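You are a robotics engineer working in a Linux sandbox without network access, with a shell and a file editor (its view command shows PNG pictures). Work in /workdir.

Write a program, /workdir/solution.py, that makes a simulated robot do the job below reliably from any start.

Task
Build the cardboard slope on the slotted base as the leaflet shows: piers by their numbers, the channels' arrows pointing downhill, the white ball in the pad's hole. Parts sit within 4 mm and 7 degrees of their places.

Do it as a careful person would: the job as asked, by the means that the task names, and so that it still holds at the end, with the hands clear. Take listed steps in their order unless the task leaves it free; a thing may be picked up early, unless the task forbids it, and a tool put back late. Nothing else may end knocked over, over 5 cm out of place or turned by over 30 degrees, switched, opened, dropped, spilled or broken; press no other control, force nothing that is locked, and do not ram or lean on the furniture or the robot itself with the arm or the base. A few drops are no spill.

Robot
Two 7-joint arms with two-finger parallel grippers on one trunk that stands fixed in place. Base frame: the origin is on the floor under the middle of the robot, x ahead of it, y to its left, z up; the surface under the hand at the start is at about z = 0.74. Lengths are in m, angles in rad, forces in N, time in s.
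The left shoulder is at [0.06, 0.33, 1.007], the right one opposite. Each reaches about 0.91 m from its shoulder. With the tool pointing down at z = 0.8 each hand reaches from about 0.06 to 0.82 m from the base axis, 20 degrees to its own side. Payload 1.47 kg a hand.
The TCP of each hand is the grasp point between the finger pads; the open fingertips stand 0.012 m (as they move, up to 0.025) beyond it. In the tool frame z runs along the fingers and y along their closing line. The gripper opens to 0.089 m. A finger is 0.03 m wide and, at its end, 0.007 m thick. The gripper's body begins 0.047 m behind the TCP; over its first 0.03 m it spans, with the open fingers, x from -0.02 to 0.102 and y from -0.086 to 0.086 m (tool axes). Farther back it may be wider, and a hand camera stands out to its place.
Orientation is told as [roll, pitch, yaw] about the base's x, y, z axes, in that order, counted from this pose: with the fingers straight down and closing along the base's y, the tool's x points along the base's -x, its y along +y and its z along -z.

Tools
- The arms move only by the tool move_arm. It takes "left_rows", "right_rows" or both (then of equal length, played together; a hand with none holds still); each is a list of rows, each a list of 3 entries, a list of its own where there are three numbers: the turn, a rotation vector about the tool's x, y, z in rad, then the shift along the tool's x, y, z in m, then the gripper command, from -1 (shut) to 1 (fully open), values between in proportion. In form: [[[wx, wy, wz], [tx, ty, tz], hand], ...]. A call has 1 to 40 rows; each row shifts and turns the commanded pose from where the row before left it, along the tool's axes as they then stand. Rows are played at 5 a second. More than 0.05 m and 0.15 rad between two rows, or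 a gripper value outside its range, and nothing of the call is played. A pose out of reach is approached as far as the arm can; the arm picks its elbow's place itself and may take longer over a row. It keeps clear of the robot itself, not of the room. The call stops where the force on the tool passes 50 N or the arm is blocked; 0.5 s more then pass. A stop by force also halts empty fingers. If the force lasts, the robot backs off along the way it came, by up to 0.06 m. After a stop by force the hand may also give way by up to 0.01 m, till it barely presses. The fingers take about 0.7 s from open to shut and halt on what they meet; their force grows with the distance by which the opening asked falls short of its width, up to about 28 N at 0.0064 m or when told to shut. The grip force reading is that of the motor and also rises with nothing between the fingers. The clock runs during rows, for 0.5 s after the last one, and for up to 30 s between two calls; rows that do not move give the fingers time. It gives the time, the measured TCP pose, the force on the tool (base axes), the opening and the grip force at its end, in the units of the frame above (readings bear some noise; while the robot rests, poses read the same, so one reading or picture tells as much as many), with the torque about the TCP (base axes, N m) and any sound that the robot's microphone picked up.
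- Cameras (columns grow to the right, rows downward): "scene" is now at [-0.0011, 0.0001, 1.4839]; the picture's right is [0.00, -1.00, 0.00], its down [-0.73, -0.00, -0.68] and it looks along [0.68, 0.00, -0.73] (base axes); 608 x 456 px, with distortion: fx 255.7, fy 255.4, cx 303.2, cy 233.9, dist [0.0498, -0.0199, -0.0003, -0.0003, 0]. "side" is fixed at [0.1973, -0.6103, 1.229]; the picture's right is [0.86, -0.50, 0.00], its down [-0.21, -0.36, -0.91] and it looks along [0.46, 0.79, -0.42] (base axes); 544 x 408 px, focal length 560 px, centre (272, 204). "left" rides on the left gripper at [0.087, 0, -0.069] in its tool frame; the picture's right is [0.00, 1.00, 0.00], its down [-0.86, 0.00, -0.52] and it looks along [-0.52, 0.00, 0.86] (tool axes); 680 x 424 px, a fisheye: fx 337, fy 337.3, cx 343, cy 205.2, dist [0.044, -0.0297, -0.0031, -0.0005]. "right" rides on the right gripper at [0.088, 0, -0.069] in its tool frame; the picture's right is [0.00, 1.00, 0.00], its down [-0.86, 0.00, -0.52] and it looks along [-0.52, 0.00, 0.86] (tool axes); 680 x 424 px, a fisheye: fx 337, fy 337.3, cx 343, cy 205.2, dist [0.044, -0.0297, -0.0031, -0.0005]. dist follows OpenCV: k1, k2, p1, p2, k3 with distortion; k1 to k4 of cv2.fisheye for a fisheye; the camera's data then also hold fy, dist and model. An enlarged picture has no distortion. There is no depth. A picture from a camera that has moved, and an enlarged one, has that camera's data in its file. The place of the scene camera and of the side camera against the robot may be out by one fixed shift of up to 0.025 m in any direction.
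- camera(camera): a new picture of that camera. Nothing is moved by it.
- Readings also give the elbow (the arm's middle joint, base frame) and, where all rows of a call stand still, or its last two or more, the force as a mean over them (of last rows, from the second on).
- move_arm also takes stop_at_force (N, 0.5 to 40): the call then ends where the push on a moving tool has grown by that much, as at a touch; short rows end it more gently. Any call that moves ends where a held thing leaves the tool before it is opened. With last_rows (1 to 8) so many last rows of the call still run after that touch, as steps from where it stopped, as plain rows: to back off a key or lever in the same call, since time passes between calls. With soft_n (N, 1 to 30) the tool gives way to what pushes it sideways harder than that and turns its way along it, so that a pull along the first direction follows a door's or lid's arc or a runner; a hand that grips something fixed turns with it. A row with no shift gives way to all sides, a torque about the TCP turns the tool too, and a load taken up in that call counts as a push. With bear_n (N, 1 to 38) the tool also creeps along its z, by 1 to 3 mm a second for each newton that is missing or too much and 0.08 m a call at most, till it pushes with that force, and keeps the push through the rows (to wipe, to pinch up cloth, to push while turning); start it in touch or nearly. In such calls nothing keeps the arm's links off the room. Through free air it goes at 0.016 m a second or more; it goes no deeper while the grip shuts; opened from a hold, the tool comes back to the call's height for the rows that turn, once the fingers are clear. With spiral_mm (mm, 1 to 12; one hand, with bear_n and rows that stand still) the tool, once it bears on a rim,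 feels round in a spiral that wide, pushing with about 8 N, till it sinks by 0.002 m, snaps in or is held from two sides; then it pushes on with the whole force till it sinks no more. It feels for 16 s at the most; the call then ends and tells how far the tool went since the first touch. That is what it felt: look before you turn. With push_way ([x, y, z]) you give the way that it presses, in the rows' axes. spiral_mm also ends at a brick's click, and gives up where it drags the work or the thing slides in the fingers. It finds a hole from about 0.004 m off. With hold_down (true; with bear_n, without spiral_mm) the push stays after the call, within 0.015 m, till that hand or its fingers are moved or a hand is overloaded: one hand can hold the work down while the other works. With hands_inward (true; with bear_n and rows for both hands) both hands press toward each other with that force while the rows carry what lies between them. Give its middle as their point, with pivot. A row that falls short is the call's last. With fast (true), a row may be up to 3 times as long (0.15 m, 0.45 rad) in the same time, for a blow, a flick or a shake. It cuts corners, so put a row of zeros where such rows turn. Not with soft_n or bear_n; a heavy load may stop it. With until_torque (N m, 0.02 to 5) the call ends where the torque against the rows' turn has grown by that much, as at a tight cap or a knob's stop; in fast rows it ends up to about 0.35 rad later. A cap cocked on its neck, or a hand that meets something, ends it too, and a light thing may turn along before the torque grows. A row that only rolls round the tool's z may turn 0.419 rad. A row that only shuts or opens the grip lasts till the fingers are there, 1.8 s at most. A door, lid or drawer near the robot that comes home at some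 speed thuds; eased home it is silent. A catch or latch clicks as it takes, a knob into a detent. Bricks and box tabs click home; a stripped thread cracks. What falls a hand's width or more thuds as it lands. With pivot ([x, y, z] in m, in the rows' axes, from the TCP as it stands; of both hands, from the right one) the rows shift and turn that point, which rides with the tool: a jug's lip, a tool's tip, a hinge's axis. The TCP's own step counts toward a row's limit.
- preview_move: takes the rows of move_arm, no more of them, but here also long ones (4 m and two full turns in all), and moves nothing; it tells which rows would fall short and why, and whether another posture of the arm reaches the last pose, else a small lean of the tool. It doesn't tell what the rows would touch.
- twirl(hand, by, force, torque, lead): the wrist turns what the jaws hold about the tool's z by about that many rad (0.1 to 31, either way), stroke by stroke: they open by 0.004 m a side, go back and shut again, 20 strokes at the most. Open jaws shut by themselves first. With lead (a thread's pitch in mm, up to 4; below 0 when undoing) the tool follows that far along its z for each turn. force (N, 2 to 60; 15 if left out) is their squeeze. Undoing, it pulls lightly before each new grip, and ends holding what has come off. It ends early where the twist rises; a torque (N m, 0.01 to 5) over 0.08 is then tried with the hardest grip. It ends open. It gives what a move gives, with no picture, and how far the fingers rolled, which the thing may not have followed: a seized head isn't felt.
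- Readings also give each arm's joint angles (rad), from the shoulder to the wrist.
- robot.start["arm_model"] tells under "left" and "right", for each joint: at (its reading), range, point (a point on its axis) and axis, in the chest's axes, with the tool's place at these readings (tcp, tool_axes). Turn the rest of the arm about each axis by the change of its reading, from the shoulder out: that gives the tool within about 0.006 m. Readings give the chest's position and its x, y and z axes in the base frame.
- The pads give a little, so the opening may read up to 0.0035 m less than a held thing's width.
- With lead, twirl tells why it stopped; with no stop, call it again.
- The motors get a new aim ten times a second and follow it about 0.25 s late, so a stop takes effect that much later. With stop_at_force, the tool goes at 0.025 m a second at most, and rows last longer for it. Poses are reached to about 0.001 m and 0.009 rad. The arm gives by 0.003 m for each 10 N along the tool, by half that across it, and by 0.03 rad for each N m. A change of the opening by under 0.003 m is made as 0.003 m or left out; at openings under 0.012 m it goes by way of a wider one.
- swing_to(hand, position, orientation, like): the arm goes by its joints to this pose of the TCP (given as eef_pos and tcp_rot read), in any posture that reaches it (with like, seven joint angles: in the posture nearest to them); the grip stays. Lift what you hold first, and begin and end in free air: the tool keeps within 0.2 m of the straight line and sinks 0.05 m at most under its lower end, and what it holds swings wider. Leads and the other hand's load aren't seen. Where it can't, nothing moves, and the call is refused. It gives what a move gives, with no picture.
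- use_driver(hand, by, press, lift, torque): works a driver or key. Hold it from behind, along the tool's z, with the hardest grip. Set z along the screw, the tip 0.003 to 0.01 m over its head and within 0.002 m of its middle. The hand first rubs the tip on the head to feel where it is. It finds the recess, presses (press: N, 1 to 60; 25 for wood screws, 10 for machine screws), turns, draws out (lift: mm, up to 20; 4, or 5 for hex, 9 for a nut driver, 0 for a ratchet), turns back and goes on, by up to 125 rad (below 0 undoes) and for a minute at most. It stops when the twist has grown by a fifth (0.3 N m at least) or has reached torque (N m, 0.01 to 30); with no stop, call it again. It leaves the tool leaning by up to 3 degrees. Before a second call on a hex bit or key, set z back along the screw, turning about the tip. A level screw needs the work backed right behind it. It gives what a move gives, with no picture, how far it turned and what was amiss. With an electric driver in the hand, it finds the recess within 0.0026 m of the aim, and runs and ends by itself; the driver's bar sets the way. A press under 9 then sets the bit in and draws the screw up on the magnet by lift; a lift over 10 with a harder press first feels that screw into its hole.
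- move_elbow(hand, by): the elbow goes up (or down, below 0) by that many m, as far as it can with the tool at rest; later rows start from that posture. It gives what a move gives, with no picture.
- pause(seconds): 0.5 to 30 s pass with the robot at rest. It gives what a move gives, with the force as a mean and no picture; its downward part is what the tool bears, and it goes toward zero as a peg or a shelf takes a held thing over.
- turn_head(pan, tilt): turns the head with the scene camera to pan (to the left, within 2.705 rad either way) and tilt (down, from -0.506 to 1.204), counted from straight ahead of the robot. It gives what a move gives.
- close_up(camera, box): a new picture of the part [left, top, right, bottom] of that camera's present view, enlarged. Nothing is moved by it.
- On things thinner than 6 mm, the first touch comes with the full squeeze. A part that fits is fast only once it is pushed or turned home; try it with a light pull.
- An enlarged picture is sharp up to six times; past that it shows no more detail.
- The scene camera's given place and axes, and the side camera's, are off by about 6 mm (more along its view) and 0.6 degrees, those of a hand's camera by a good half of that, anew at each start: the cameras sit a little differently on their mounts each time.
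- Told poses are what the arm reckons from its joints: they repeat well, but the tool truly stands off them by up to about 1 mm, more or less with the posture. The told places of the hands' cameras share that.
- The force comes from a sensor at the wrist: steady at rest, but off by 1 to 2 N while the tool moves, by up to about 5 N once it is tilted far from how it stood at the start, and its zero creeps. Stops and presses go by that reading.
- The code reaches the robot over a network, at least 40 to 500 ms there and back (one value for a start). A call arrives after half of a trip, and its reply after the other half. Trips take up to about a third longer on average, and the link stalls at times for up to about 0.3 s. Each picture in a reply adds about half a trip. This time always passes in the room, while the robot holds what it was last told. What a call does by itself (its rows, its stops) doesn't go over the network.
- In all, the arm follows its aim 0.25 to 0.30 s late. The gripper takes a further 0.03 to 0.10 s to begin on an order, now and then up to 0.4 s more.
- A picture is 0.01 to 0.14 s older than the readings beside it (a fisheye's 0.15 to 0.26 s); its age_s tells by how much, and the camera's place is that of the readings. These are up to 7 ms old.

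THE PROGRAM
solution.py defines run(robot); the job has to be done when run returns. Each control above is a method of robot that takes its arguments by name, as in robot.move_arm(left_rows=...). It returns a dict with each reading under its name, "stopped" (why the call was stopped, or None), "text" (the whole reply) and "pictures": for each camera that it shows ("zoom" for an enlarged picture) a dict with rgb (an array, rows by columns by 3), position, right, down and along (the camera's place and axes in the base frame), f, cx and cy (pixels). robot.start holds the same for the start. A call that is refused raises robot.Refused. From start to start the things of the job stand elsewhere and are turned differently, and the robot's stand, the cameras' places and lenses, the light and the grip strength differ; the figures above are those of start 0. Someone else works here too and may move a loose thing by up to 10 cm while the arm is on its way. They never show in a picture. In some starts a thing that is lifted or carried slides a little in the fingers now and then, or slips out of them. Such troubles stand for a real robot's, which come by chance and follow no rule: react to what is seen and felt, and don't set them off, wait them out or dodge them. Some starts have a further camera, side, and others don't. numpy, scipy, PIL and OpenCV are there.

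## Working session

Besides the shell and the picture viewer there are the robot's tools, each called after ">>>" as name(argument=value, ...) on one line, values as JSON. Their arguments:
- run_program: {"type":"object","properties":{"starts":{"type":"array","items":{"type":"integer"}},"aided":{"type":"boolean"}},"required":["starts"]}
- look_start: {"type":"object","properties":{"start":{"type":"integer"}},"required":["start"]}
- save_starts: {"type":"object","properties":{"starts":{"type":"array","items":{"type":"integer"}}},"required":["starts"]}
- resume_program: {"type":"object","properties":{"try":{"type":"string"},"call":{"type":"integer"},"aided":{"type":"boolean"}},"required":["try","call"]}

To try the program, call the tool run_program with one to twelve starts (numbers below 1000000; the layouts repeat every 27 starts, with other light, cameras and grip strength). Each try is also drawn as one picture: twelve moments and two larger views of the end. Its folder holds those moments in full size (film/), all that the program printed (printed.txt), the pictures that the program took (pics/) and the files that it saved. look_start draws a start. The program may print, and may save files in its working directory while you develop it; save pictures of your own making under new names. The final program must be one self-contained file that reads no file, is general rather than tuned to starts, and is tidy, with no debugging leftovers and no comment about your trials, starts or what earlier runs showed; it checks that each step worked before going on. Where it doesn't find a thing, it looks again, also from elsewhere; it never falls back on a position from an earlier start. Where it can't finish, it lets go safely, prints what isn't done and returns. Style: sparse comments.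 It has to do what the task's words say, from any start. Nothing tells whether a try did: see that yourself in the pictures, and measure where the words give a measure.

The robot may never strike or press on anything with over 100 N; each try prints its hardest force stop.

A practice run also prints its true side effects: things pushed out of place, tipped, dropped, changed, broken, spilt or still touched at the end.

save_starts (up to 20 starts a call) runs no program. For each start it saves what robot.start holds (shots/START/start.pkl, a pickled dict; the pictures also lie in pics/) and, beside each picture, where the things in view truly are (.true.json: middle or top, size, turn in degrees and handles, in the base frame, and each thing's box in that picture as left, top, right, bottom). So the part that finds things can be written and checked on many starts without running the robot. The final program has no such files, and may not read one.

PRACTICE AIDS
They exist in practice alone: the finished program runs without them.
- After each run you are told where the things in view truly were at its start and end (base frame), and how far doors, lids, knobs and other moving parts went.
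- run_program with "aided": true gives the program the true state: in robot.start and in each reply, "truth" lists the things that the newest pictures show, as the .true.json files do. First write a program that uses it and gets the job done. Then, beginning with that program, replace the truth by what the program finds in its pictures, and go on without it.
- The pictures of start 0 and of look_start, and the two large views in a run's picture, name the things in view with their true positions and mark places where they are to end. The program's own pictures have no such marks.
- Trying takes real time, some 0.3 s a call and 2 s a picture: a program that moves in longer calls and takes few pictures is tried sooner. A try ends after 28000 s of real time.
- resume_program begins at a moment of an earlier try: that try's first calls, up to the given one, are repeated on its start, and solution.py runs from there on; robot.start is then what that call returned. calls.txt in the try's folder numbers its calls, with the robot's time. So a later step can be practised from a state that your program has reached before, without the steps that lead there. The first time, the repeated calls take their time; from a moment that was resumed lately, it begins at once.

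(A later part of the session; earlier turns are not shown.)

```bash
cd /workdir; sed -n 280,470p runs/045_start106/log.txt | cut -c1-230
```

```text
  review backstop 0.94 [ 0.5 -0.3 -0.3] [-0.1 -0.2 -1.3] top 0.6 vs truth [-2.5  0.8 -0.5]
== lower channel left cost 0.4 grip [ 0.   0.  29.7] [180.   0. 180.] open 42 to base [556.9  87.6 783.3] [  0.    8.3 -90.1]
    #184 311s r [ 550.1 -311.1 1050.5] y89.8 l[15.1  0.2] w88.9/0 F[ 0.8 -0.3  0.1] e-0.34 J[-0.   0.  -0.   1.8  0.3  1.4  1.4]  
    #185 312s l [ 439.3  339.9 1048.3] y-90.1 l[-15.1  -0.1] w88.9/0 F[-0.8  0.4  0.7] e0.35 J[ 0.1 -0.3 -0.2  2.1  0.2  1.4  1.4]  
    #186 315s l [686.   68.1 880.7] y-85.6 l[-0.1 -0.3] w42.0/0 F[-0.8  0.4  0.9] e0.23 J[ 0.4  0.8 -0.   1.1  0.   1.2  2. ]  
    #187 view 70 left
  confirm lower channel 0.99 [ 0.7 -1.6  0.7] [ 0.   0.3 -0.1] vs truth [0.1 0.7 1.2]
    #188 320s l [684.2  67.  791.8] y-85.5 l[ 0.  -0.1] w42.0/0 F[-1.1 -0.2  1.1] e0.22 J[ 0.4  0.9 -0.   1.2  0.   1.   2. ] {'stop_at_force': 6} 
    #189 view 71 left
  confirm lower channel 1.0 [-0.1  0.2  0.7] [0.3 0.  0.1] vs truth [0.3 0.8 1.9]
    #190 321s l [684.2  67.8 793. ] y-85.5 l[ 0.  -0.2] w42.0/0 F[-0.9 -0.1  0.4] e0.22 J[ 0.4  0.9 -0.   1.2  0.   1.   2. ]  
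    #191 323s l [684.1  67.9 771. ] y-85.5 l[ 0.  -0.1] w42.0/0 F[-0.8  0.1  0.9] e0.22 J[ 0.4  1.  -0.   1.2  0.   1.   2. ] {'stop_at_force': 5} 
  at grip [ 0.2 -0.1  0.1] [ 0.2 -0.3  0.1]
    #192 324s l [684.1  67.9 771.1] y-85.5 l[ 0.  -0.1] w29.9/18 F[-0.7  0.2  0.8] e0.22 J[ 0.4  1.  -0.   1.2  0.   1.   2. ]  
    #193 326s l [683.7  67.7 788.9] y-85.6 l[ 0.  -0.1] w29.9/19 F[-0.6  0.2  0.2] e0.22 J[ 0.4  0.9 -0.   1.2  0.   1.   2. ]  
    #194 329s l [556.9  82.1 839. ] y-90.1 l[ 7.7 -0.2] w29.9/19 F[-0.6 -0.4  0.7] e0.24 J[ 0.6  0.5 -0.1  1.8 -0.1  1.   2.1]  
    #195 view 72 left
  inspect lower channel base 1.00 [-0.3  0.2 -0.8] [0. 0. 0.] part 0.99 [-0.1 -0.1 -1.8] [-0.  -0.2  0. ] dev [-3.2 -1.6 25. ] [ 0.2 -0.5 -0.1] vs truth [-0.1  0.1  0.3]
    #196 331s l [558.8  81.  828.1] y-90.1 l[ 7.7 -0.2] w29.9/19 F[-1.  -0.5  0.5] e0.23 J[ 0.6  0.5 -0.1  1.8 -0.1  0.9  2.1] {'stop_at_force': 5} 
    #197 view 73 left
  inspect lower channel base 1.00 [0.9 0.5 0.1] [ 0.  0. -0.] part 0.98 [0.8 0.2 1. ] [0.2 0.  0. ] dev [-0.8  0.1 14.3] [ 0.4 -0.4  0. ] vs truth [-0.1  0.   1.3]
  ready [-0.8  0.1 14.3] [ 0.4 -0.4  0. ]
    #198 336s l [559.1  80.2 814.3] y-90.1 l[ 8.  -0.1] w29.9/20 F[-1.5  0.   3.7] e0.23 J[ 0.6  0.5 -0.1  1.8 -0.1  0.9  2.1] {'stop_at_force': 4} 
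  down [1.9 0.4 0.8] [ 0.3 -0.1  0. ]
    #199 337s l [559.2  81.2 814.4] y-90.1 l[ 8.1 -0.1] w29.9/19 F[-0.5 -0.2  1.3] e0.23 J[ 0.6  0.5 -0.1  1.8 -0.1  0.9  2.1]  
    #200 338s l [558.9  82.  814.6] y-90.1 l[ 8.1 -0.1] w29.9/19 F[-0.7 -0.2  1.1] e0.23 J[ 0.6  0.5 -0.1  1.8 -0.1  0.9  2.1] {'stop_at_force': 3} 
  centred [0.  0.2 0.8] [0.3 0.  0. ]
    #201 339s l [558.9  82.1 814.5] y-90.1 l[ 8.1 -0.1] w39.2/0 F[-0.6 -0.1  0.5] e0.23 J[ 0.6  0.5 -0.1  1.8 -0.1  0.9  2.1]  
    #202 341s l [558.5  82.3 849.1] y-90.1 l[ 8.1 -0.1] w39.2/0 F[-1.   0.3  0.1] e0.24 J[ 0.6  0.5 -0.1  1.8 -0.1  1.   2.1]  
NOTE tilt 61 3 559 139 776
NOTE tilt 45 2 559 29 769
    #203 view 74 left
  inspect lower channel base 1.00 [ 0.6  0.6 -0. ] [ 0.   0.  -0.2] part 0.97 [2.3 0.5 0.4] [ 0.5 -0.4  0.1] dev [2.3 0.4 0.4] [ 0.5 -0.4  0.1] vs truth [ 0.2  0.2 -0. ]
== upper channel left cost 5.5 grip [ 0.   0.  34.2] [180.   0. 180.] open 36 to base [559.4 245.9 826.5] [  0.    8.3 -90.2]
    #204 343s l [558.1  82.7 891. ] y-90.1 l[ 8.1 -0.1] w39.2/0 F[-1.  -0.1  0. ] e0.24 J[ 0.6  0.4 -0.1  1.7 -0.1  1.1  2.1]  
    #205 349s l [627.3  40.6 889.8] y89.0 l[ 0. -0.] w35.2/0 F[-0.7  0.   0.2] e0.27 J[ 0.2  0.7  0.4  1.4 -0.3  1.2 -0.9]  
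    #206 view 75 left
  confirm upper channel 0.99 [-0.4  2.4  1.1] [0.1 0.1 0.1] vs truth [-1.4  1.4  1.6]
    #207 354s l [624.9  40.7 790.4] y89.2 l[-0.1  0. ] w35.2/0 F[-0.8 -0.1  0.5] e0.27 J[ 0.2  0.8  0.4  1.5 -0.4  1.  -0.9] {'stop_at_force': 6} 
    #208 view 76 left
  confirm upper channel 0.99 [-0.2 -0.4  0.7] [-0.   0.1 -0.1] vs truth [-1.1  1.2  2.3]
    #209 355s l [624.9  39.5 792.8] y89.2 l[-0.1  0. ] w35.2/0 F[-0.9  0.   0.3] e0.27 J[ 0.2  0.8  0.4  1.5 -0.4  1.  -0.9]  
    #210 357s l [624.9  39.8 776.4] y89.2 l[ 0. -0.] w35.2/0 F[-0.7 -0.1  0.4] e0.27 J[ 0.2  0.8  0.4  1.5 -0.4  0.9 -0.9] {'stop_at_force': 5} 
  at grip [-0.5  0.1 -0.4] [ 0.1 -0.2  0.1]
    #211 358s l [624.9  39.8 776.5] y89.2 l[ 0. -0.] w29.9/18 F[-0.7 -0.1  0.5] e0.27 J[ 0.2  0.8  0.4  1.5 -0.4  0.9 -0.9]  
    #212 360s l [624.4  39.4 794. ] y89.2 l[ 0. -0.] w29.9/18 F[-0.8  0.1  0.4] e0.27 J[ 0.2  0.8  0.4  1.5 -0.4  1.  -0.9]  
    #213 367s l [559. 240. 886.] y-90.4 l[ 8.  -0.1] w29.9/18 F[-0.8 -0.1  0.5] e0.30 J[ 0.3  0.2 -0.1  2.  -0.1  1.   1.9]  
    #214 view 77 left
  inspect upper channel base 1.00 [ 0.6  0.4 -0.1] [ 0.  0. -0.] part 0.98 [-0.9  0.4 -1.1] [ 0.7 -0.3  0. ] dev [-4.1  0.5 24.1] [ 0.8 -0.4 -0.3] vs truth [0.4 0.2 0.3]
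    #215 369s l [558.4 238.8 875.2] y-90.0 l[8.4 0.5] w29.9/18 F[-1.   0.2  0.6] e0.29 J[ 0.3  0.3 -0.1  2.  -0.1  0.9  1.9] {'stop_at_force': 5} 
    #216 view 78 left
  inspect upper channel base 1.00 [ 0.3  0.5 -0.1] [0.  0.  0.1] part 0.97 [-0.5  0.1 -0.4] [0.1 0.1 0.1] dev [-1.8 -0.4 13.3] [0.3 0.1 0. ] vs truth [0.5 0.7 0.2]
  ready [-1.8 -0.4 13.3] [0.3 0.1 0. ]
    #217 374s l [559.2 239.2 862.2] y-90.0 l[8.1 0.3] w29.9/18 F[-0.6 -0.3  4.2] e0.29 J[ 0.3  0.3 -0.1  2.  -0.1  0.9  1.9] {'stop_at_force': 4} 
  down [-0.2  0.5  0.3] [ 0.5 -0.2  0.1]
    #218 375s l [559.4 238.9 862.3] y-90.0 l[8.2 0.4] w29.9/19 F[-1.  -0.2  3.4] e0.29 J[ 0.3  0.3 -0.1  2.  -0.1  0.9  1.9]  
    #219 376s l [559.4 238.9 862.2] y-90.0 l[8.2 0.4] w29.9/18 F[-1.1 -0.2  3.4] e0.29 J[ 0.3  0.3 -0.1  2.  -0.1  0.9  1.9] {'stop_at_force': 3} 
  centred [0.1 0.7 0.4] [ 0.4 -0.1  0.1]
    #220 377s l [558.8 239.1 861.1] y-90.0 l[8.1 0.9] w40.0/0 F[-1.   0.1  0.3] e0.29 J[ 0.3  0.3 -0.1  2.  -0.1  0.9  1.9]  
    #221 379s l [559.2 238.8 896.7] y-90.0 l[8.1 0.9] w40.0/0 F[-1.2 -0.2  0.6] e0.30 J[ 0.3  0.2 -0.1  2.  -0.1  1.   1.9]  
    #222 view 79 left
  inspect upper channel base 0.98 [ 0.9  0.5 -0.4] [0. 0. 0.] part 0.96 [0.2 0.3 0.6] [ 0.7 -0.3  0. ] dev [0.1 0.1 0.6] [ 0.7 -0.3  0. ] vs truth [0.1 0.  0.2]
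== ball right cost 6.2 grip [-3.2 -0.6 20.2] [180. -22.  10.] open 33 to base [558.7 -18.4 780.5] [  -4.    21.6 -100.8]
    #223 381s l [559.1 238.9 896.4] y-90.0 l[8.1 0.9] w40.0/0 F[-1.1 -0.2  0.7] e0.30 J[ 0.3  0.2 -0.1  2.  -0.1  1.   1.9]  
    #224 383s l [ 527.5  339.4 1050.5] y-90.2 l[-14.9  -0.3] w88.9/0 F[-0.7  0.7  0.5] e0.34 J[ 0.1 -0.  -0.2  1.8  0.3  1.4  1.4]  
    #225 384s r [ 550.1 -310.9 1050.3] y89.8 l[15.1  0.3] w88.9/0 F[ 0.8 -0.3 -0.2] e-0.34 J[-0.   0.  -0.   1.8  0.3  1.4  1.4]  
    #226 388s r [ 781.2 -103.3  885. ] y-170.1 l[  4.1 -21.6] w32.8/0 F[-0.7 -0.2 -0.5] e-0.27 J[ 0.2  0.8  0.1  1.2 -0.2  0.7  0.3]  
    #227 view 80 right
  confirm ball 0.93 [-1.7 -0.6  0. ] [0. 0. 0.] vs truth [-0.8 -0.2  0.5]
    #228 393s r [ 779.  -103.7  793.4] y-170.1 l[  4.1 -21.6] w32.8/0 F[-0.1 -0.2 -0.3] e-0.26 J[ 0.2  1.   0.1  1.2 -0.2  0.6  0.3] {'stop_at_force': 6} 
    #229 view 81 right
  confirm ball 0.93 [-0.1 -0.6  0. ] [0. 0. 0.] vs truth [-0.9 -0.9  0.5]
    #230 394s r [ 780.1 -105.2  792.6] y-170.1 l[  4.1 -21.6] w32.8/0 F[ 0.1 -0.1 -0.5] e-0.26 J[ 0.2  1.   0.1  1.2 -0.2  0.6  0.3]  
    #231 396s r [ 780.1 -105.8  769.1] y-170.1 l[  4.1 -21.6] w32.8/0 F[-0.2 -0.3 -0.2] e-0.26 J[ 0.2  1.   0.1  1.2 -0.2  0.5  0.3] {'stop_at_force': 5} 
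  at grip [-0.   0.4  0.7] [0.2 0.  0.1]
    #232 398s r [ 780.3 -105.8  769.4] y-170.1 l[  4.1 -21.6] w18.7/20 F[-0.1 -0.4 -0.4] e-0.26 J[ 0.2  1.   0.1  1.2 -0.2  0.5  0.3]  
    #233 399s r [ 779.9 -105.6  787.4] y-170.1 l[  4.1 -21.6] w18.7/20 F[-0.1 -0.1 -0.6] e-0.26 J[ 0.2  1.   0.1  1.2 -0.2  0.6  0.3]  
    #234 405s r [557.4 -21.7 820.5] y90.2 l[ 0.1 -0.1] w18.7/19 F[-0.7 -0.1  0.1] e-0.22 J[ 0.6  0.6 -0.1  1.7  0.   0.9  2.1]  
    #235 view 82 right
  inspect ball base 0.93 [ 0.7 -1.3  0.1] [ 0.  0. -0.] part 1.00 [1.2 0.1 0.5] [ 0. -0.  0.] dev [-7.7 -1.9 18.6] [-0.  0.  0.] vs truth [ 0.3 -1.5  1.2]
    #236 407s r [556.5 -20.8 808.2] y90.2 l[ 0.1 -0.1] w18.7/20 F[-0.3 -0.3 -0.1] e-0.22 J[ 0.6  0.6 -0.1  1.7  0.   0.8  2.1] {'stop_at_force': 5} 
    #237 view 83 right
  inspect ball base 0.98 [ 0.1 -0.8  1. ] [ 0.   0.  -0.1] part 0.75 [ 0.4 -1.   0.1] [-0.  0.  0.] dev [-2.5 -3.4  6.3] [-0.  0.  0.] vs truth [-1.6 -1.8 -0.1]
    #238 409s r [559.8 -20.7 807.7] y90.2 l[ 0. -0.] w18.7/20 F[-0.3 -0.1 -0.2] e-0.22 J[ 0.6  0.6 -0.1  1.7  0.1  0.8  2.1]  
  ready [-2.9 -0.2  5.8] [-0. -0.  0.]
    #239 412s r [559.8 -20.7 801.7] y90.2 l[ 0. -0.] w18.7/20 F[ 0.  -0.2  0.2] e-0.21 J[ 0.6  0.6 -0.1  1.7  0.1  0.8  2.1] {'stop_at_force': 4} stopped in row 10 (right hand): the force on the tool change
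  down [-0.7  0.2  0.2] [-0. -0.  0.]
    #240 413s r [559.7 -20.7 801.6] y90.2 l[ 0. -0.] w28.4/0 F[-0.4  0.  -0.1] e-0.21 J[ 0.6  0.6 -0.1  1.7  0.1  0.8  2.1]  
    #241 415s r [559.6 -20.7 836.3] y90.2 l[ 0. -0.] w28.4/0 F[-0.1  0.  -0.1] e-0.22 J[ 0.6  0.5 -0.1  1.7  0.   0.9  2.1]  
    #242 view 84 right
  inspect ball base 1.00 [ 0.2 -0.2 -0.9] [ 0.   0.  -0.3] part 1.00 [-0.2  0.6  1.8] [0. 0. 0.] dev [-1.1 -0.4  1.4] [-0. -0.  0.] vs truth [ 0.1 -0.8  0.7]
    #243 417s l [ 439.   340.  1049.2] y-90.2 l[-14.9  -0.3] w88.9/0 F[-1.2  0.1  0.3] e0.34 J[ 0.1 -0.3 -0.2  2.1  0.2  1.4  1.4]  
    #244 418s r [559.4 -21.4 892.7] y90.2 l[ 0. -0.] w28.4/0 F[-0.6 -0.5 -0.4] e-0.23 J[ 0.6  0.5 -0.1  1.6  0.   1.   2.1]  
    #245 420s r [ 549.  -249.7 1049.2] y90.2 l[15.1  0.2] w88.9/0 F[ 0.8  0.2 -0.2] e-0.32 J[ 0.3  0.  -0.2  1.8  0.3  1.3  1.5]  
    #246 view 85 left
    #247 view 86 left
    #248 view 87 right
    #249 view 88 right
  review pad 0.94 [-0.   0.4 -0.1] [ 0.3 -0.6 -0. ] top 0.4 vs truth [-0.2 -1.4 -1.1]
NOTE review lower channel 0.97 [3.1 0.2 0.5] [ 1.3 -0.1 -0. ] top 3.1 vs truth [-0.  -0.8 -1. ]
  review upper channel 0.99 [0.7 0.2 0.8] [ 0.1 -0.1  0. ] top 1.1 vs truth [ 0.7 -0.5 -0.3]
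  review ball 0.96 [-0.4 -0.1  0.2] [ 0.  0. -0.] top 0.5 vs truth [-0.2 -1.5 -0.8]
  review pier 1 0.95 [0.3 0.  0.7] [-0.   0.3 -0.6] top 0.9 vs truth [ 1.2 -0.1 -0.3]
  review pier 2 0.96 [-1.8  0.1  0.7] [-0.2  0.9  0.2] top 1.3 vs truth [ 0.8  0.6 -0.2]
  review pier 3 0.88 [-1.4 -0.1  1.8] [-0.1  1.   1.5] top 2.0 vs truth [-0.1  1.   1.4]
  review pier 4 0.95 [ 0.3 -0.4 -0.2] [ 0.7  2.1 -0.8] top 1.3 vs truth [-0.7  0.1 -1.7]
  review backstop 0.95 [ 0.7 -0.3 -0.2] [-0.1  0.  -1.1] top 0.8 vs truth [-1.3 -1.4 -1.1]
== lower channel right cost 0.1 grip [ 0.   0.  29.7] [180.   0. 180.] open 42 to base [558.8  85.7 782.6] [ -0.    8.3 -90.3]
    #250 425s r [ 549.1 -249.7 1049.4] y90.2 l[15.   0.3] w88.9/0 F[ 0.6 -0.2 -0.2] e-0.33 J[ 0.3  0.  -0.2  1.8  0.3  1.3  1.5]  
    #251 431s r [557.   78.8 882.5] y-90.5 l[ 8.3 -1.2] w41.6/0 F[-0.1 -0.2  0. ] e-0.23 J[ 0.5  0.6  0.3  1.5 -0.1  0.9 -0.9]  
    #252 view 89 right
  confirm lower channel 0.95 [-0.1  0.1 -0.5] [-0.1  0.   0.2] vs truth [ 0.1 -0.7 -1.5]
    #253 434s r [556.4  79.2 846.4] y-90.1 l[ 8.3 -1. ] w41.6/0 F[ 0.1 -0.4 -0.2] e-0.22 J[ 0.5  0.6  0.2  1.5 -0.1  0.9 -0.9] {'stop_at_force': 6} 
    #254 view 90 right
  confirm lower channel 0.95 [0.9 0.5 0.2] [-0.1 -0.1  0.1] vs truth [ 0.7 -1.6 -1.4]
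    #255 435s r [557.7  77.2 846.7] y-90.1 l[ 8.3 -1.1] w41.6/0 F[ 0.1 -0.3 -0.1] e-0.22 J[ 0.5  0.6  0.3  1.5 -0.1  0.9 -0.9]  
    #256 436s r [558.7  77.4 846.5] y-90.1 l[ 8.3 -1. ] w41.6/0 F[ 0.  -0.1 -0.2] e-0.22 J[ 0.5  0.6  0.2  1.5 -0.1  0.9 -0.9]  
    #257 439s r [559.2  77.7 810.8] y-90.1 l[ 8.3 -1. ] w41.6/0 F[ 0.4 -0.1 -0.1] e-0.21 J[ 0.5  0.7  0.2  1.6 -0.   0.8 -0.9] {'stop_at_force': 5} 
  at grip [ 0.  -0.1  0.8] [ 0.1  0.2 -0.1]
    #258 440s r [559.1  77.6 811. ] y-90.1 l[ 8.3 -1. ] w30.4/19 F[0.1 0.  0.2] e-0.21 J[ 0.5  0.7  0.2  1.6 -0.   0.8 -0.9]  
    #259 442s r [559.5  77.6 829.3] y-90.1 l[ 8.3 -1. ] w30.4/19 F[-0.1 -0.3 -0.6] e-0.22 J[ 0.5  0.7  0.2  1.5 -0.   0.8 -0.9]  
    #260 444s r [559.6  80.9 838.1] y-90.4 l[ 8.4 -0.1] w30.4/19 F[ 0.5 -0.7  0.2] e-0.22 J[ 0.5  0.7  0.2  1.5 -0.   0.9 -0.9]  
NOTE tilt 104 3 559 303 798
NOTE tilt 88 6 559 194 790
NOTE tilt 61 0 559 140 776
NOTE tilt 45 0 559 30 769
    #261 view 91 right
  inspect lower channel base 1.00 [-0.6  0.2 -0.5] [ 0.   0.  -0.1] part 0.98 [-1.6  0.6  1.2] [-1.   0.1 -0.1] dev [-3.9  1.1 27.5] [-1.   0.  -0.5] vs truth [0.4 0.  0.3]
    #262 446s r [558.4  80.6 824.8] y-90.2 l[ 8.5 -0.9] w30.4/18 F[0.2 0.  0. ] e-0.21 J[ 0.5  0.7  0.2  1.5 -0.   0.8 -0.9] {'stop_at_force': 5} 
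NOTE tilt 88 4 559 193 790
    #263 view 92 right
  inspect lower channel base 0.96 [ 1.  -0.2 -0.6] [ 0.   0.  -0.1] part 0.93 [ 0.7 -0.3 -0.6] [ 0.1  0.2 -0. ] dev [-2.6  0.2 13.7] [-0.   0.3 -0.2] vs truth [ 0.1 -0.9  0.3]
    #264 448s r [558.6  79.6 824. ] y-90.2 l[ 8.5 -0.9] w30.4/19 F[ 0.5 -0.2  0. ] e-0.22 J[ 0.5  0.7  0.2  1.5 -0.   0.8 -0.9]  
  ready [-1.5  0.4 13.1] [-0.   0.3 -0.2]
    #265 452s r [558.9  80.  811.4] y-90.4 l[ 8.2 -1.1] w29.9/19 F[ 0.  -0.4  0.7] e-0.21 J[ 0.5  0.7  0.2  1.5 -0.1  0.8 -0.9] {'stop_at_force': 4} stopped in row 17 (right hand): the force on the tool change
  down [0.  0.8 0.6] [ 0.2  0.1 -0.3]
    #266 453s r [559.   80.1 812.2] y-90.4 l[ 8.2 -1.1] w29.9/19 F[ 0.4 -0.6  0. ] e-0.21 J[ 0.5  0.7  0.2  1.5 -0.1  0.8 -0.9]  
    #267 454s r [559.1  80.2 812.3] y-90.4 l[ 8.2 -1.1] w29.9/19 F[ 0.4 -0.1  0.1] e-0.21 J[ 0.5  0.7  0.2  1.5 -0.1  0.8 -0.9] {'stop_at_force': 3} 
  centred [-0.3  1.   1.4] [ 0.2  0.1 -0.3]
    #268 455s r [559.1  80.1 812.3] y-90.4 l[ 8.2 -1.1] w40.5/0 F[ 0.2 -0.3  0. ] e-0.21 J[ 0.5  0.7  0.2  1.5 -0.1  0.8 -0.9]  
    #269 456s r [558.4  79.6 848. ] y-90.4 l[ 8.2 -1.1] w40.5/0 F[ 0.3 -0.4 -0.3] e-0.22 J[ 0.5  0.6  0.2  1.5 -0.   0.9 -0.9]  
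    #270 view 93 right
  inspect lower channel base 0.95 [ 0.4  0.  -0.3] [ 0.   0.  -0.2] part 0.93 [ 0.8  0.5 -0.7] [ 0.6 -0.2 -0.1] dev [ 0.8  0.4 -0.7] [ 0.6 -0.2 -0.1] vs truth [ 0.5 -1.6 -1.2]
```

```bash
cd /workdir; cat src/z_main.py
```

```text
CRUISE = TABLE + 0.128
OUTLOOKS = (("right", 0.55, -0.2), ("left", 0.55, 0.2), ("right", 0.6, -0.38),
            ("right", 0.44, -0.1), ("left", 0.44, 0.15), ("right", 0.44, -0.42))


def outlook(arm, x, y):
    """A pose from which the hand's camera has a wide view of the table."""
    return pose((x, y, 1.08), attitude(azimuth(arm.hand, (x, y)) + arm.side * 20 * DEG, (0, -5 * DEG)))


class Builder:
    def __init__(self, robot):
        self.rig = Rig(robot)
        self.left, self.right = self.rig.arms
        self.scene = Scene()
        self.bases = {}

    def arm(self, hand):
        return self.left if hand == "left" else self.right

    def partner(self, arm):
        return self.left if arm is self.right else self.right

    # Getting about

    def raised(self, arm, frame):
        low = min(lowest(frame @ own, boxes) for own, boxes in arm.load())
        return within_reach(arm.hand, shifted(frame, UP * max(CRUISE - low, 0)))

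    def travel(self, arm, goal):
        """Goes up, over and down to the goal, by a way that is clear of what stands on the table."""
        obstacles, load = self.scene.obstacles(arm.part), arm.load()

        def clearance(frames):
            return min(obstacles.gaps(frame @ own, boxes, 0.02).min() for frame in frames for own, boxes in load)

        up, over = self.raised(arm, arm.aim), self.raised(arm, goal)
        needed = min(0.015, clearance([up, over]) - 2 * MM)
        for pulls in sorted(itertools.product((0, 0.05, 0.12), repeat=2), key=sum):
            way = [up] + [shifted(frame, (-pull, 0, 0)) for frame, pull in zip((up, over), pulls)] + [over, goal]
            if clearance(path(arm.hand, way[1], way[2], 0.02, 0.15)) >= needed:
                break
        arm.go(*(frame for before, frame in zip([arm.aim] + way, way) if not np.allclose(before, frame, atol=1e-4)))

    def unwind(self, arm):
        """Takes an empty hand high up and sets its arm straight, if it is wound up."""
        if arm.wound:
            log("NOTE unwind", arm.hand, arm.reading("joint angles"))  #DBG
            place = np.clip(arm.aim[:3, 3], (0.5, -0.6, 1.05), (0.56, 0.34, 1.1))
            arm.go(self.raised(arm, arm.aim))
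            with contextlib.suppress(Setback):
                self.travel(arm, within_reach(arm.hand, pose(place, attitude(yaw_and_lean(arm.aim[:3, :3])[0]))))
                arm.swing(arm.aim, arm.reading("joint angles")[6])
            if arm.wound:
                log("NOTE unwind twice", arm.hand, arm.reading("joint angles"))  #DBG
                arm.swing(outlook(arm, *place[:2]), -2.8)

    def park(self, arm, *places):
        """Puts an idle hand on its own side of these places, with its camera turned to them."""
        wanted = max(arm.side * place[1] for place in places) + 0.38
        y = np.clip(wanted, 0.1, 0.34 if arm is self.left else 0.56)
        x = np.clip(0.55 - (wanted - y), 0.44, 0.55)
        goal = pose((x, arm.side * y, 1.05), attitude(-arm.side * 90 * DEG, (-arm.side * 15 * DEG, 0)))
        self.open_up(arm)
        self.unwind(arm)
        if np.abs(difference(arm.aim, goal)).max() > 0.04:
            self.travel(arm, goal)

    def open_up(self, arm):
        """Takes an empty hand up and opens it, so that its camera has a free view."""
        if arm.opening < WIDEST:
            arm.go(self.raised(arm, arm.aim))
            arm.opening = WIDEST

    # Finding things

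    def survey(self):
        scene = self.scene
        if resume(self): return  #DBG
        for arm in (self.right, self.left):
            arm.step(UP * max(1.1 - arm.aim[2, 3], 0))
        for arm in (self.right, self.left):
            arm.swing(outlook(arm, 0.55, 0.2 * arm.side), -2.8)
        views = {arm: arm.look() for arm in self.rig.arms}
        if not self.spot(self.left, scene["base"], views[self.left]):
            self.find(scene["base"])
        self.calibrate(self.right, views[self.right])
        self.travel(self.right, outlook(self.right, 0.55, -0.2))
        views[self.right] = self.right.look()
        spread = [scene[name] for name in ("leaflet 1", "leaflet 2", "pad", "lower channel", "upper channel", "ball")]
        for thing in spread:
            self.spot(self.right, thing, views[self.right])
        self.calibrate(self.left, views[self.left])
        self.spot(self.left, scene["holder"], views[self.left])
        self.read_holder()
        for thing in spread:
            if not thing.known:
                self.find(thing)
        scene.clutter = clutter_map(views.values(), scene.others())

    def calibrate(self, arm, first):
        """Learns how the camera sits on its mount, from the base as it looks at several turns of the wrist."""
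        base = self.scene["base"]
        self.park(self.partner(arm), base.middle)
        for height in (0.95, 0.98, 0.93):
            views, arm.lens.frame = [first], np.eye(4)
            for yaw, aside in ((90, 0), (180, 0.08), (270, 0.16)):
                spot = (*base.middle[:2] + (0, aside * arm.side), height)
                self.travel(arm, within_reach(arm.hand, pose(spot, attitude(arm.side * yaw * DEG))))
                views.append(arm.look())
            fit_mount(views, base)
            if base.fit > 0.85:
                break
        if base.fit < 0.6:
            raise Stuck("the base can't be measured")
        self.bases[arm] = base.frame
        log("calibrated", arm.hand, round(base.fit, 2), fmt(base.frame), "lens", fmd(difference(np.eye(4), arm.lens.frame)))  #DBG

    def read_holder(self):
        """Tells the cards in the holder apart, from above both of its ends."""
        scene, arm, holder = self.scene, self.left, self.scene["holder"]
        for _ in range(5):
            if not holder.known:
                self.find(holder)
                self.park(self.right, holder.middle)
            views = []
            for along in (-0.06, 0.06):
                x, y, z = carry(holder.frame, (along, 0, 0.2))
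                stand = pose((x - 0.1, min(y, 0.36), z), attitude(np.pi, (0, -25 * DEG)))
                self.travel(arm, within_reach(arm.hand, stand))
                views.append(arm.look(holder.middle + UP * 0.04, 0.13))
            holder.frame = flat(*holder.frame[:2, 3], yaw_of(holder.frame))
            fit(views, [holder], {holder: ON_TABLE, views[1]: POSE_PLAY}, scene.others(), (12, 8, 5) + FINE)
            for card in sort_cards(views, holder):
                scene[card.name].put(card)
            free = {holder: play((3, 3, 0), (0, 0, 2)), views[1]: POSE_PLAY}
            fit(views, [holder] + scene.riders(holder), free, scene.others(), FINE)
            log("holder", round(holder.fit, 2), fmt(holder.frame), versus(holder), [c.name[-1] + " %.2f" % c.fit for c in scene.riders(holder)])  #DBG
            holder.known = holder.fit > 0.7
            if holder.known:
                return
        raise Stuck("the cards in the holder can't be told apart")

    def spot(self, arm, thing, view):
        """Looks for a thing in a wide picture; a part is confirmed by a close look."""
        for found in self.scene.seek(thing, view):
            log("seek", thing.name, round(found.fit, 2), fmt(found.frame))  #DBG
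            if thing.name in ORDER:
                close = self.confirm(arm, found)
                if thing.shape is BALL:
                    found.known = found.fit >= 0.7 and looks_white(close, found, self.scene.others())
                if not found.known:
                    continue
                self.scene.rest(found)
            if thing.shape is HOLDER:
                found.own = max(found.own @ HOLDER.turns, key=lambda frame: frame[:3, 0] @ thing.frame[:3, 0])
            thing.put(found)
            return True
        return False

    def find(self, thing):
        """Searches for a thing from one outlook after another, starting near where it was last."""
        scene, last, visited, best = self.scene, thing.middle, [], thing.at(thing.frame)
        scene.misses = np.r_[scene.misses, [last]]
        log("FIND", thing.name, np.round(last * 1000))  #DBG
        for hand, x, y in sorted(OUTLOOKS, key=lambda place: np.linalg.norm(last[:2] - (0.12, 0) - place[1:])):
            arm = self.arm(hand)
            self.open_up(arm)
            self.park(self.partner(arm), (x, y))
            self.unwind(arm)
            self.travel(arm, outlook(arm, x, y))
            view = arm.look()
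            keep_state("outlook", [view], scene.others(), thing)  #DBG
            if self.spot(arm, thing, view):
                return
            for point in [last] + stray_spots(view, scene.others(), last)[:2] if thing.shape.tone == RED else []:
                fresh = all(np.linalg.norm((point - seen)[:2]) > 0.06 for seen in visited)
                if fresh and best.fit < 0.7 and len(visited) < 5:
                    visited.append(point)
                    found = self.look_round(thing, point)
                    if found.fit > 0.15 and (found.fit < 0.7 or np.linalg.norm((found.middle - point)[:2]) > 0.07):
                        found = self.look_round(thing, found.middle)
                    best = max(best, found, key=lambda candidate: candidate.fit)
            if best.fit > 0.55:
                break
        if best.fit < 0.35:
            raise Stuck(f"the {thing.name} can't be found")
        scene.rest(best)
        thing.put(best)

    def look_round(self, part, point):
        """Searches from three sides for a cardboard part that may lie anyhow near the point."""
        scene, views = self.scene, []
        base, holder = scene["base"], scene["holder"]
        point = np.r_[point[:2], TABLE + 0.02]
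        arm = self.left if point[1] > 0.03 else self.right
        self.park(self.partner(arm), point)
        self.unwind(arm)
        for yaw in (azimuth(arm.hand, point) + arm.side * 35 * DEG, 90 * DEG * arm.side, 270 * DEG * arm.side):
            place = np.clip(point + 0.06 * attitude(yaw)[:, 0], (0.44, -0.6, 0.97), (0.66, 0.35, 0.97))
            self.travel(arm, within_reach(arm.hand, pose(place, attitude(yaw))))
            views.append(arm.look(point, 0.15))
        base.frame = self.bases.get(arm, base.frame)
        free = {holder: play((8, 8, 0), (0, 0, 5)), **dict.fromkeys(views, POSE_PLAY)}
        fit(views, [base, holder] + scene.riders(base) + scene.riders(holder), free, scene.others())
        keep_state("fallen", views, scene.others(), part, point)  #DBG
        guesses = [spot.frame for spot in [scene.seat(part)] + scene.slots(part)]
        found = search_fallen(views, part, scene.others(), point, guesses)
        for twin in scene.twins(part) if found.fit < 0.55 else []:
            on_top = search_fallen(views, part, scene.others(twin), point, guesses)
            if on_top.fit > 0.55 and on_top.middle[2] > twin.middle[2] + 6 * MM:
                found = on_top
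        log("  fallen", part.name, round(found.fit, 2), fmt(found.frame), versus(found, True))  #DBG
        return found

    def confirm(self, arm, part, spans=COARSE):
        """Takes a close look at a part that lies loose or in the holder; it is then known better, or not at all."""
        scene, holder = self.scene, self.scene["holder"]
        before = part.frame  #DBG
        if part.carrier is holder:
            view = arm.look(part.middle, 0.1)
            free = {holder: play((5, 5, 0), (0, 0, 3)), part: play((0.2, 0.4, 0), (0.2, 0.5, 0.3))}
            fit([view], [holder] + scene.riders(holder), free, scene.others(), spans)
            holder.known = holder.fit > 0.5
            log("  holder fit", round(holder.fit, 2), versus(holder))  #DBG
        else:
            view = arm.look(part.middle, 0.03 + np.linalg.norm(part.shape.high - part.shape.middle))
            refit([view], part, play((5, 5, 0), 0) if part.shape is BALL else LOOSE, scene.others(), spans)
            needed = 0.5 if part.shape is BALL else 0.7 if part.level and part.name not in CARDS else 0.4
            part.known = part.fit > needed
        keep_state("confirm", [view], scene.others(), part)  #DBG
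        log("  confirm", part.name, round(part.fit, 2), fmd(difference(before, part.frame)), versus(part))  #DBG
        return view

    def inspect(self, arm, part, goal, span):
        """Fits the base or the holder, and the part that is at or over its goal there, to fresh pictures."""
        scene, carrier = self.scene, goal.carrier
        free = {carrier: play((3, 3, 0), (0, 0, 1))}
        if carrier.shape is BASE:
            carrier.frame, free[carrier] = self.bases[arm], play((1.2, 1.2, 0.5), (0, 0, 0.1))
        before = part.own, carrier.frame  #DBG
        views = [arm.look(goal.middle, 0.1 if part.shape is CHANNEL else 0.08)]
        if part.name in CARDS:
            views.append(self.partner(arm).look(goal.middle, 0.09))
            free[views[1]] = play(2, 0.2)
        keep_state("inspect", views, scene.others(), part)  #DBG
        built = [carrier] + [thing for thing in scene.riders(carrier) if thing is not part]
        fit(views, built, free, scene.others(), (4,) + FINE)
        free[part] = play(3, 0 if part.shape is BALL else 3)
        free.update({scene[name]: play((0.2, 0.3, 0), (0, 0.7, 0)) for name in PIERS_UNDER.get(part.name, ())})
        hold = part.own
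        fit(views, built + [part], free, scene.others(), (span,) + FINE)
        if part is arm.part and part.fit < 0.85:
            if part.fit < 0.7: log("NOTE poor fit in hand", part.name, round(part.fit, 2))  #DBG
            fit_slid(views, part, hold, scene.others())
        log("  inspect", part.name, "base %.2f" % carrier.fit, fmd(difference(before[1], carrier.frame)), "part %.2f" % part.fit, fmd(difference(before[0], part.own)), "dev", fmd(part.offset(goal)), versus(part))  #DBG

    # Handling parts

    def aim_at(self, arm, part, spans):
        self.confirm(arm, part, spans)
        if part not in self.scene.others():
            raise Setback(f"the {part.name} isn't where it was")

    def approach(self, arm, part, grip):
        """Brings the fingers to the part, after a look from high up and one from just over it."""
        arm.go(self.raised(arm, arm.aim))
        arm.opening = grip.opening
        self.travel(arm, self.raised(arm, part.frame @ grip.tool))
        self.aim_at(arm, part, COARSE)
        away = way_out(part.frame @ grip.tool)
        top = carry(part.frame, part.shape.corners)[..., 2].max()
        hover = away * (top + 0.008 - lowest(part.frame @ grip.tool, gripper_boxes(grip.opening)))
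        arm.go(shifted(part.frame @ grip.tool, hover), shift=0.005, stop_at_force=6)
        self.aim_at(arm, part, FINE)
        arm.settle(shifted(part.frame @ grip.tool, hover), (0, 0, fingertip(grip.opening)))
        feel = 6 * MM * (part.lies_flat or not grip.width)
        depth = arm.frame[2, 3] - (part.frame @ grip.tool)[2, 3] + feel
        arm.step(-away * depth, shift=0.003 if grip.width else 0.0015, stop_at_force=5)
        if feel:
            arm.step(UP * MM)
        log("  at grip", fmd(difference(grip.tool, inverse(part.frame) @ arm.frame)))  #DBG

    def pick(self, arm, part, grip):
        self.approach(arm, part, grip)
        miss = difference(grip.tool, inverse(part.frame) @ arm.frame)
        if np.linalg.norm(miss[:3]) < (11 if part.lies_flat else 5) * MM:
            arm.grip(grip.width - 5 * MM)
        if not arm.grips_something or abs(arm.width - grip.width) > 2.8 * MM:
            part.known = False
            arm.grip(grip.opening)
            arm.back_off()
            raise Setback(f"the fingers missed the {part.name}")
        arm.part = part
        part.put(part.at(inverse(nudged(grip.tool, miss * (1, 0, 1, 0, 1, 0))), arm))
        arm.step(UP * 0.018, shift=0.004)

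    def slide(self, arm, part, press, spot):
        """Presses on a part that is hemmed in, and draws it into the open."""
        self.approach(arm, part, press)
        way = spot.middle - part.middle
        part.put(spot, known=False)
        arm.step(way, shift=0.004, bear_n=4)

    def insert(self, arm, goal):
        """Lowers the held part into its goal on the base or the holder, lets go and checks that it stays there."""
        part = arm.part
        entry = {CHANNEL: NOTCH, PAD: 5, BALL: 3}.get(part.shape, DECK - SLOT_FLOOR) * MM
        sunk = 1.5 * MM if part.shape is PAD else 3.2 * MM
        downhill = goal.frame[:3, 0] * (part.shape is CHANNEL)

        def over(height):
            return shifted(goal.frame @ inverse(part.own), UP * (entry + height) + downhill * 0.8 * MM)

        def proud():
            return part.middle[2] - goal.middle[2] + 0.05 * abs(part.offset(goal)[4]) * (part.shape is CHANNEL)

        maybe_drop(self, arm, over(0.016))  #DBG
        self.travel(arm, over(0.016))
        for _ in range(3):
            self.inspect(arm, part, goal, 7)
            arm.move(over(0.004), shift=0.004, stop_at_force=5)
            self.inspect(arm, part, goal, 3)
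            arm.settle(over(0.003), part.own[:3, 3])
            log("  ready", fmd(part.offset(goal)))  #DBG
            arm.step(-UP * (entry + 0.006), shift=0.001, stop_at_force=4)
            log("  down", fmd(part.offset(goal)))  #DBG
            if proud() < sunk:
                break
            if part.shape is not BALL:
                arm.step(UP * 0.0015)
                arm.move(arm.aim, bear_n=7, spiral_mm=3, push_way=(-arm.aim[2, :3]).tolist())
                log("  SPIRAL", fmd(part.offset(goal)))  #DBG
            self.inspect(arm, part, goal, 5)
            if proud() < sunk:
                break
            arm.step(UP * (entry + 0.012 - proud()), shift=0.004)
        else:
            raise Setback(f"the {part.name} won't go in")
        if part.shape is CHANNEL:
            # Its cleats go in best a little downhill; it is centred with its weight off the piers.
            arm.step(UP * 1.5 * MM)
            arm.step(np.round(downhill * np.dot(downhill, goal.middle - part.middle) / MM) * MM, stop_at_force=3)
            log("  centred", fmd(part.offset(goal)))  #DBG
        arm.release(goal)
        self.inspect(arm, part, goal, 4)
        if part.fit < 0.35 or not part.is_at(goal):
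            part.known = False
            raise Setback(f"the {part.name} didn't stay in its place")
        part.put(goal)

    def set_down(self, arm, spot, known):
        """Takes the held part over a spot, lowers it till it touches and lets go."""
        try:
            self.travel(arm, shifted(spot.frame @ inverse(arm.part.own), UP * 0.025))
        finally:
            if arm.part:
                height = lowest(arm.part.frame, arm.part.shape.boxes) - TABLE
                with contextlib.suppress(Setback):
                    arm.step(-UP * (height + 0.01), shift=0.003, stop_at_force=4)
            if arm.part:
                arm.release(spot, known)

    def transfer(self, plan, failed):
        arm, part = self.arm(plan.hand), self.scene[plan.goal.name]
        origin = part.at(part.own, part.carrier)
        log("==", part.name, plan.hand, "cost %.1f" % plan.cost, "grip", fmt(plan.grip.tool), "open %.0f" % (plan.grip.opening * 1000), "to", getattr(plan.goal.carrier, "name", "table"), fmt(plan.goal.frame))  #DBG
        try:
            self.park(self.partner(arm), part.middle, plan.goal.middle)
            self.unwind(arm)
            if not plan.grip.width:
                self.slide(arm, part, plan.grip, plan.goal)
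                return
            self.pick(arm, part, plan.grip)
            if plan.goal.carrier:
                self.insert(arm, plan.goal)
            else:
                self.set_down(arm, plan.goal, known=plan.goal.level)
        except Exception:
            failed[part].append((plan.hand, origin.frame @ plan.grip.tool))
            if arm.part:
                self.set_down(arm, origin, known=False)
            raise

    def withdraw(self):
        for arm in self.rig.arms:
            with contextlib.suppress(Setback):
                self.park(arm, self.scene["base"].middle)

    def review(self, strict):
        """Looks at what is built from both ends. A part that is out of place, or leans, counts as loose again."""
        scene, base = self.scene, self.scene["base"]
        self.withdraw()
        views = [arm.look(carry(base.frame, (x, 0, 0.05)), 0.13) for arm in self.rig.arms for x in (-0.1, 0.1)]
        free, parts = dict.fromkeys(views, play(3, 0.3)), scene.riders(base)
        fit(views, [base] + parts, free, scene.others())
        keep_state("review", views, scene.others())  #DBG
        sightings = [part.at(part.own, base) for part in parts]
        for seen in sightings:
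            free[seen] = play((3, 3, 1), 0) if seen.shape is BALL else play(3, 3)
        fit(views, [base] + sightings, free, scene.others())
        for part, seen in zip(parts, sightings):
            tops = [carry(thing.frame, UP * part.shape.high[2]) for thing in (seen, part)]
            bare_pier = part.name in PIERS and scene.topmost(part) is part
            leans = strict and bare_pier and np.linalg.norm(tops[0] - tops[1]) > 4 * MM
            astray = not seen.is_at(part, 2.5 if strict and part.shape is CHANNEL else 4, 6)
            log("NOTE review" if leans or seen.fit < 0.4 or astray else "  review", part.name, "%.2f" % seen.fit, fmd(seen.offset(part)), "top %.1f" % (np.linalg.norm(tops[0] - tops[1]) / MM), versus(seen))  #DBG
            if leans or astray or seen.fit < 0.4:
                part.put(part.at(seen.frame), known=seen.fit > 0.7)

    def build(self):
        scene, failed, turns, reviewed = self.scene, collections.defaultdict(list), collections.Counter(), False
        try:
            self.survey()
        except Setback as setback:
            print("Trying again:", setback)
            self.survey()
        while scene.missing() or not reviewed:
            part = (scene.missing() or [None])[0]
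            lost = [other for other in scene.missing() if other not in scene.others()]
            turns[part] += 1
            try:
                if turns[part] > 20:
                    raise Stuck("a step keeps going wrong")
                if part is scene["lower channel"] and turns[part] == 1 and not lost:
                    scene.name_channels()
                if lost:
                    self.find(lost[0].carrier if lost[0].known else lost[0])
                elif not reviewed and (part is None or part.shape is CHANNEL):
                    self.review(strict=turns[part] < 6)
                    reviewed = True
                else:
                    plan = scene.next_plan(failed)
                    if plan is None:
                        raise Stuck(f"there is no way to grip the {part.name}")
                    self.transfer(plan, failed)
                    reviewed = reviewed and part.name == "lower channel"
            except Setback as setback:
                log("SETBACK", getattr(part, "name", ""), setback)  #DBG
                print("Trying again:", setback)
                reviewed = False
            except Stuck as reason:  #DBG
                log("STUCK", part.name, reason)  #DBG
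                GIVEN_UP.append(part.name)  #DBG


def run(robot):
    builder = Builder(robot)
    try:
        builder.build()
    except Exception as reason:
        log("STUCK", reason, __import__("traceback").format_exc())  #DBG
        builder.withdraw()
        print("Not in place:", ", ".join(part.name for part in builder.scene.missing()), "-", reason)
    else:
        print("The slope is built.")
```

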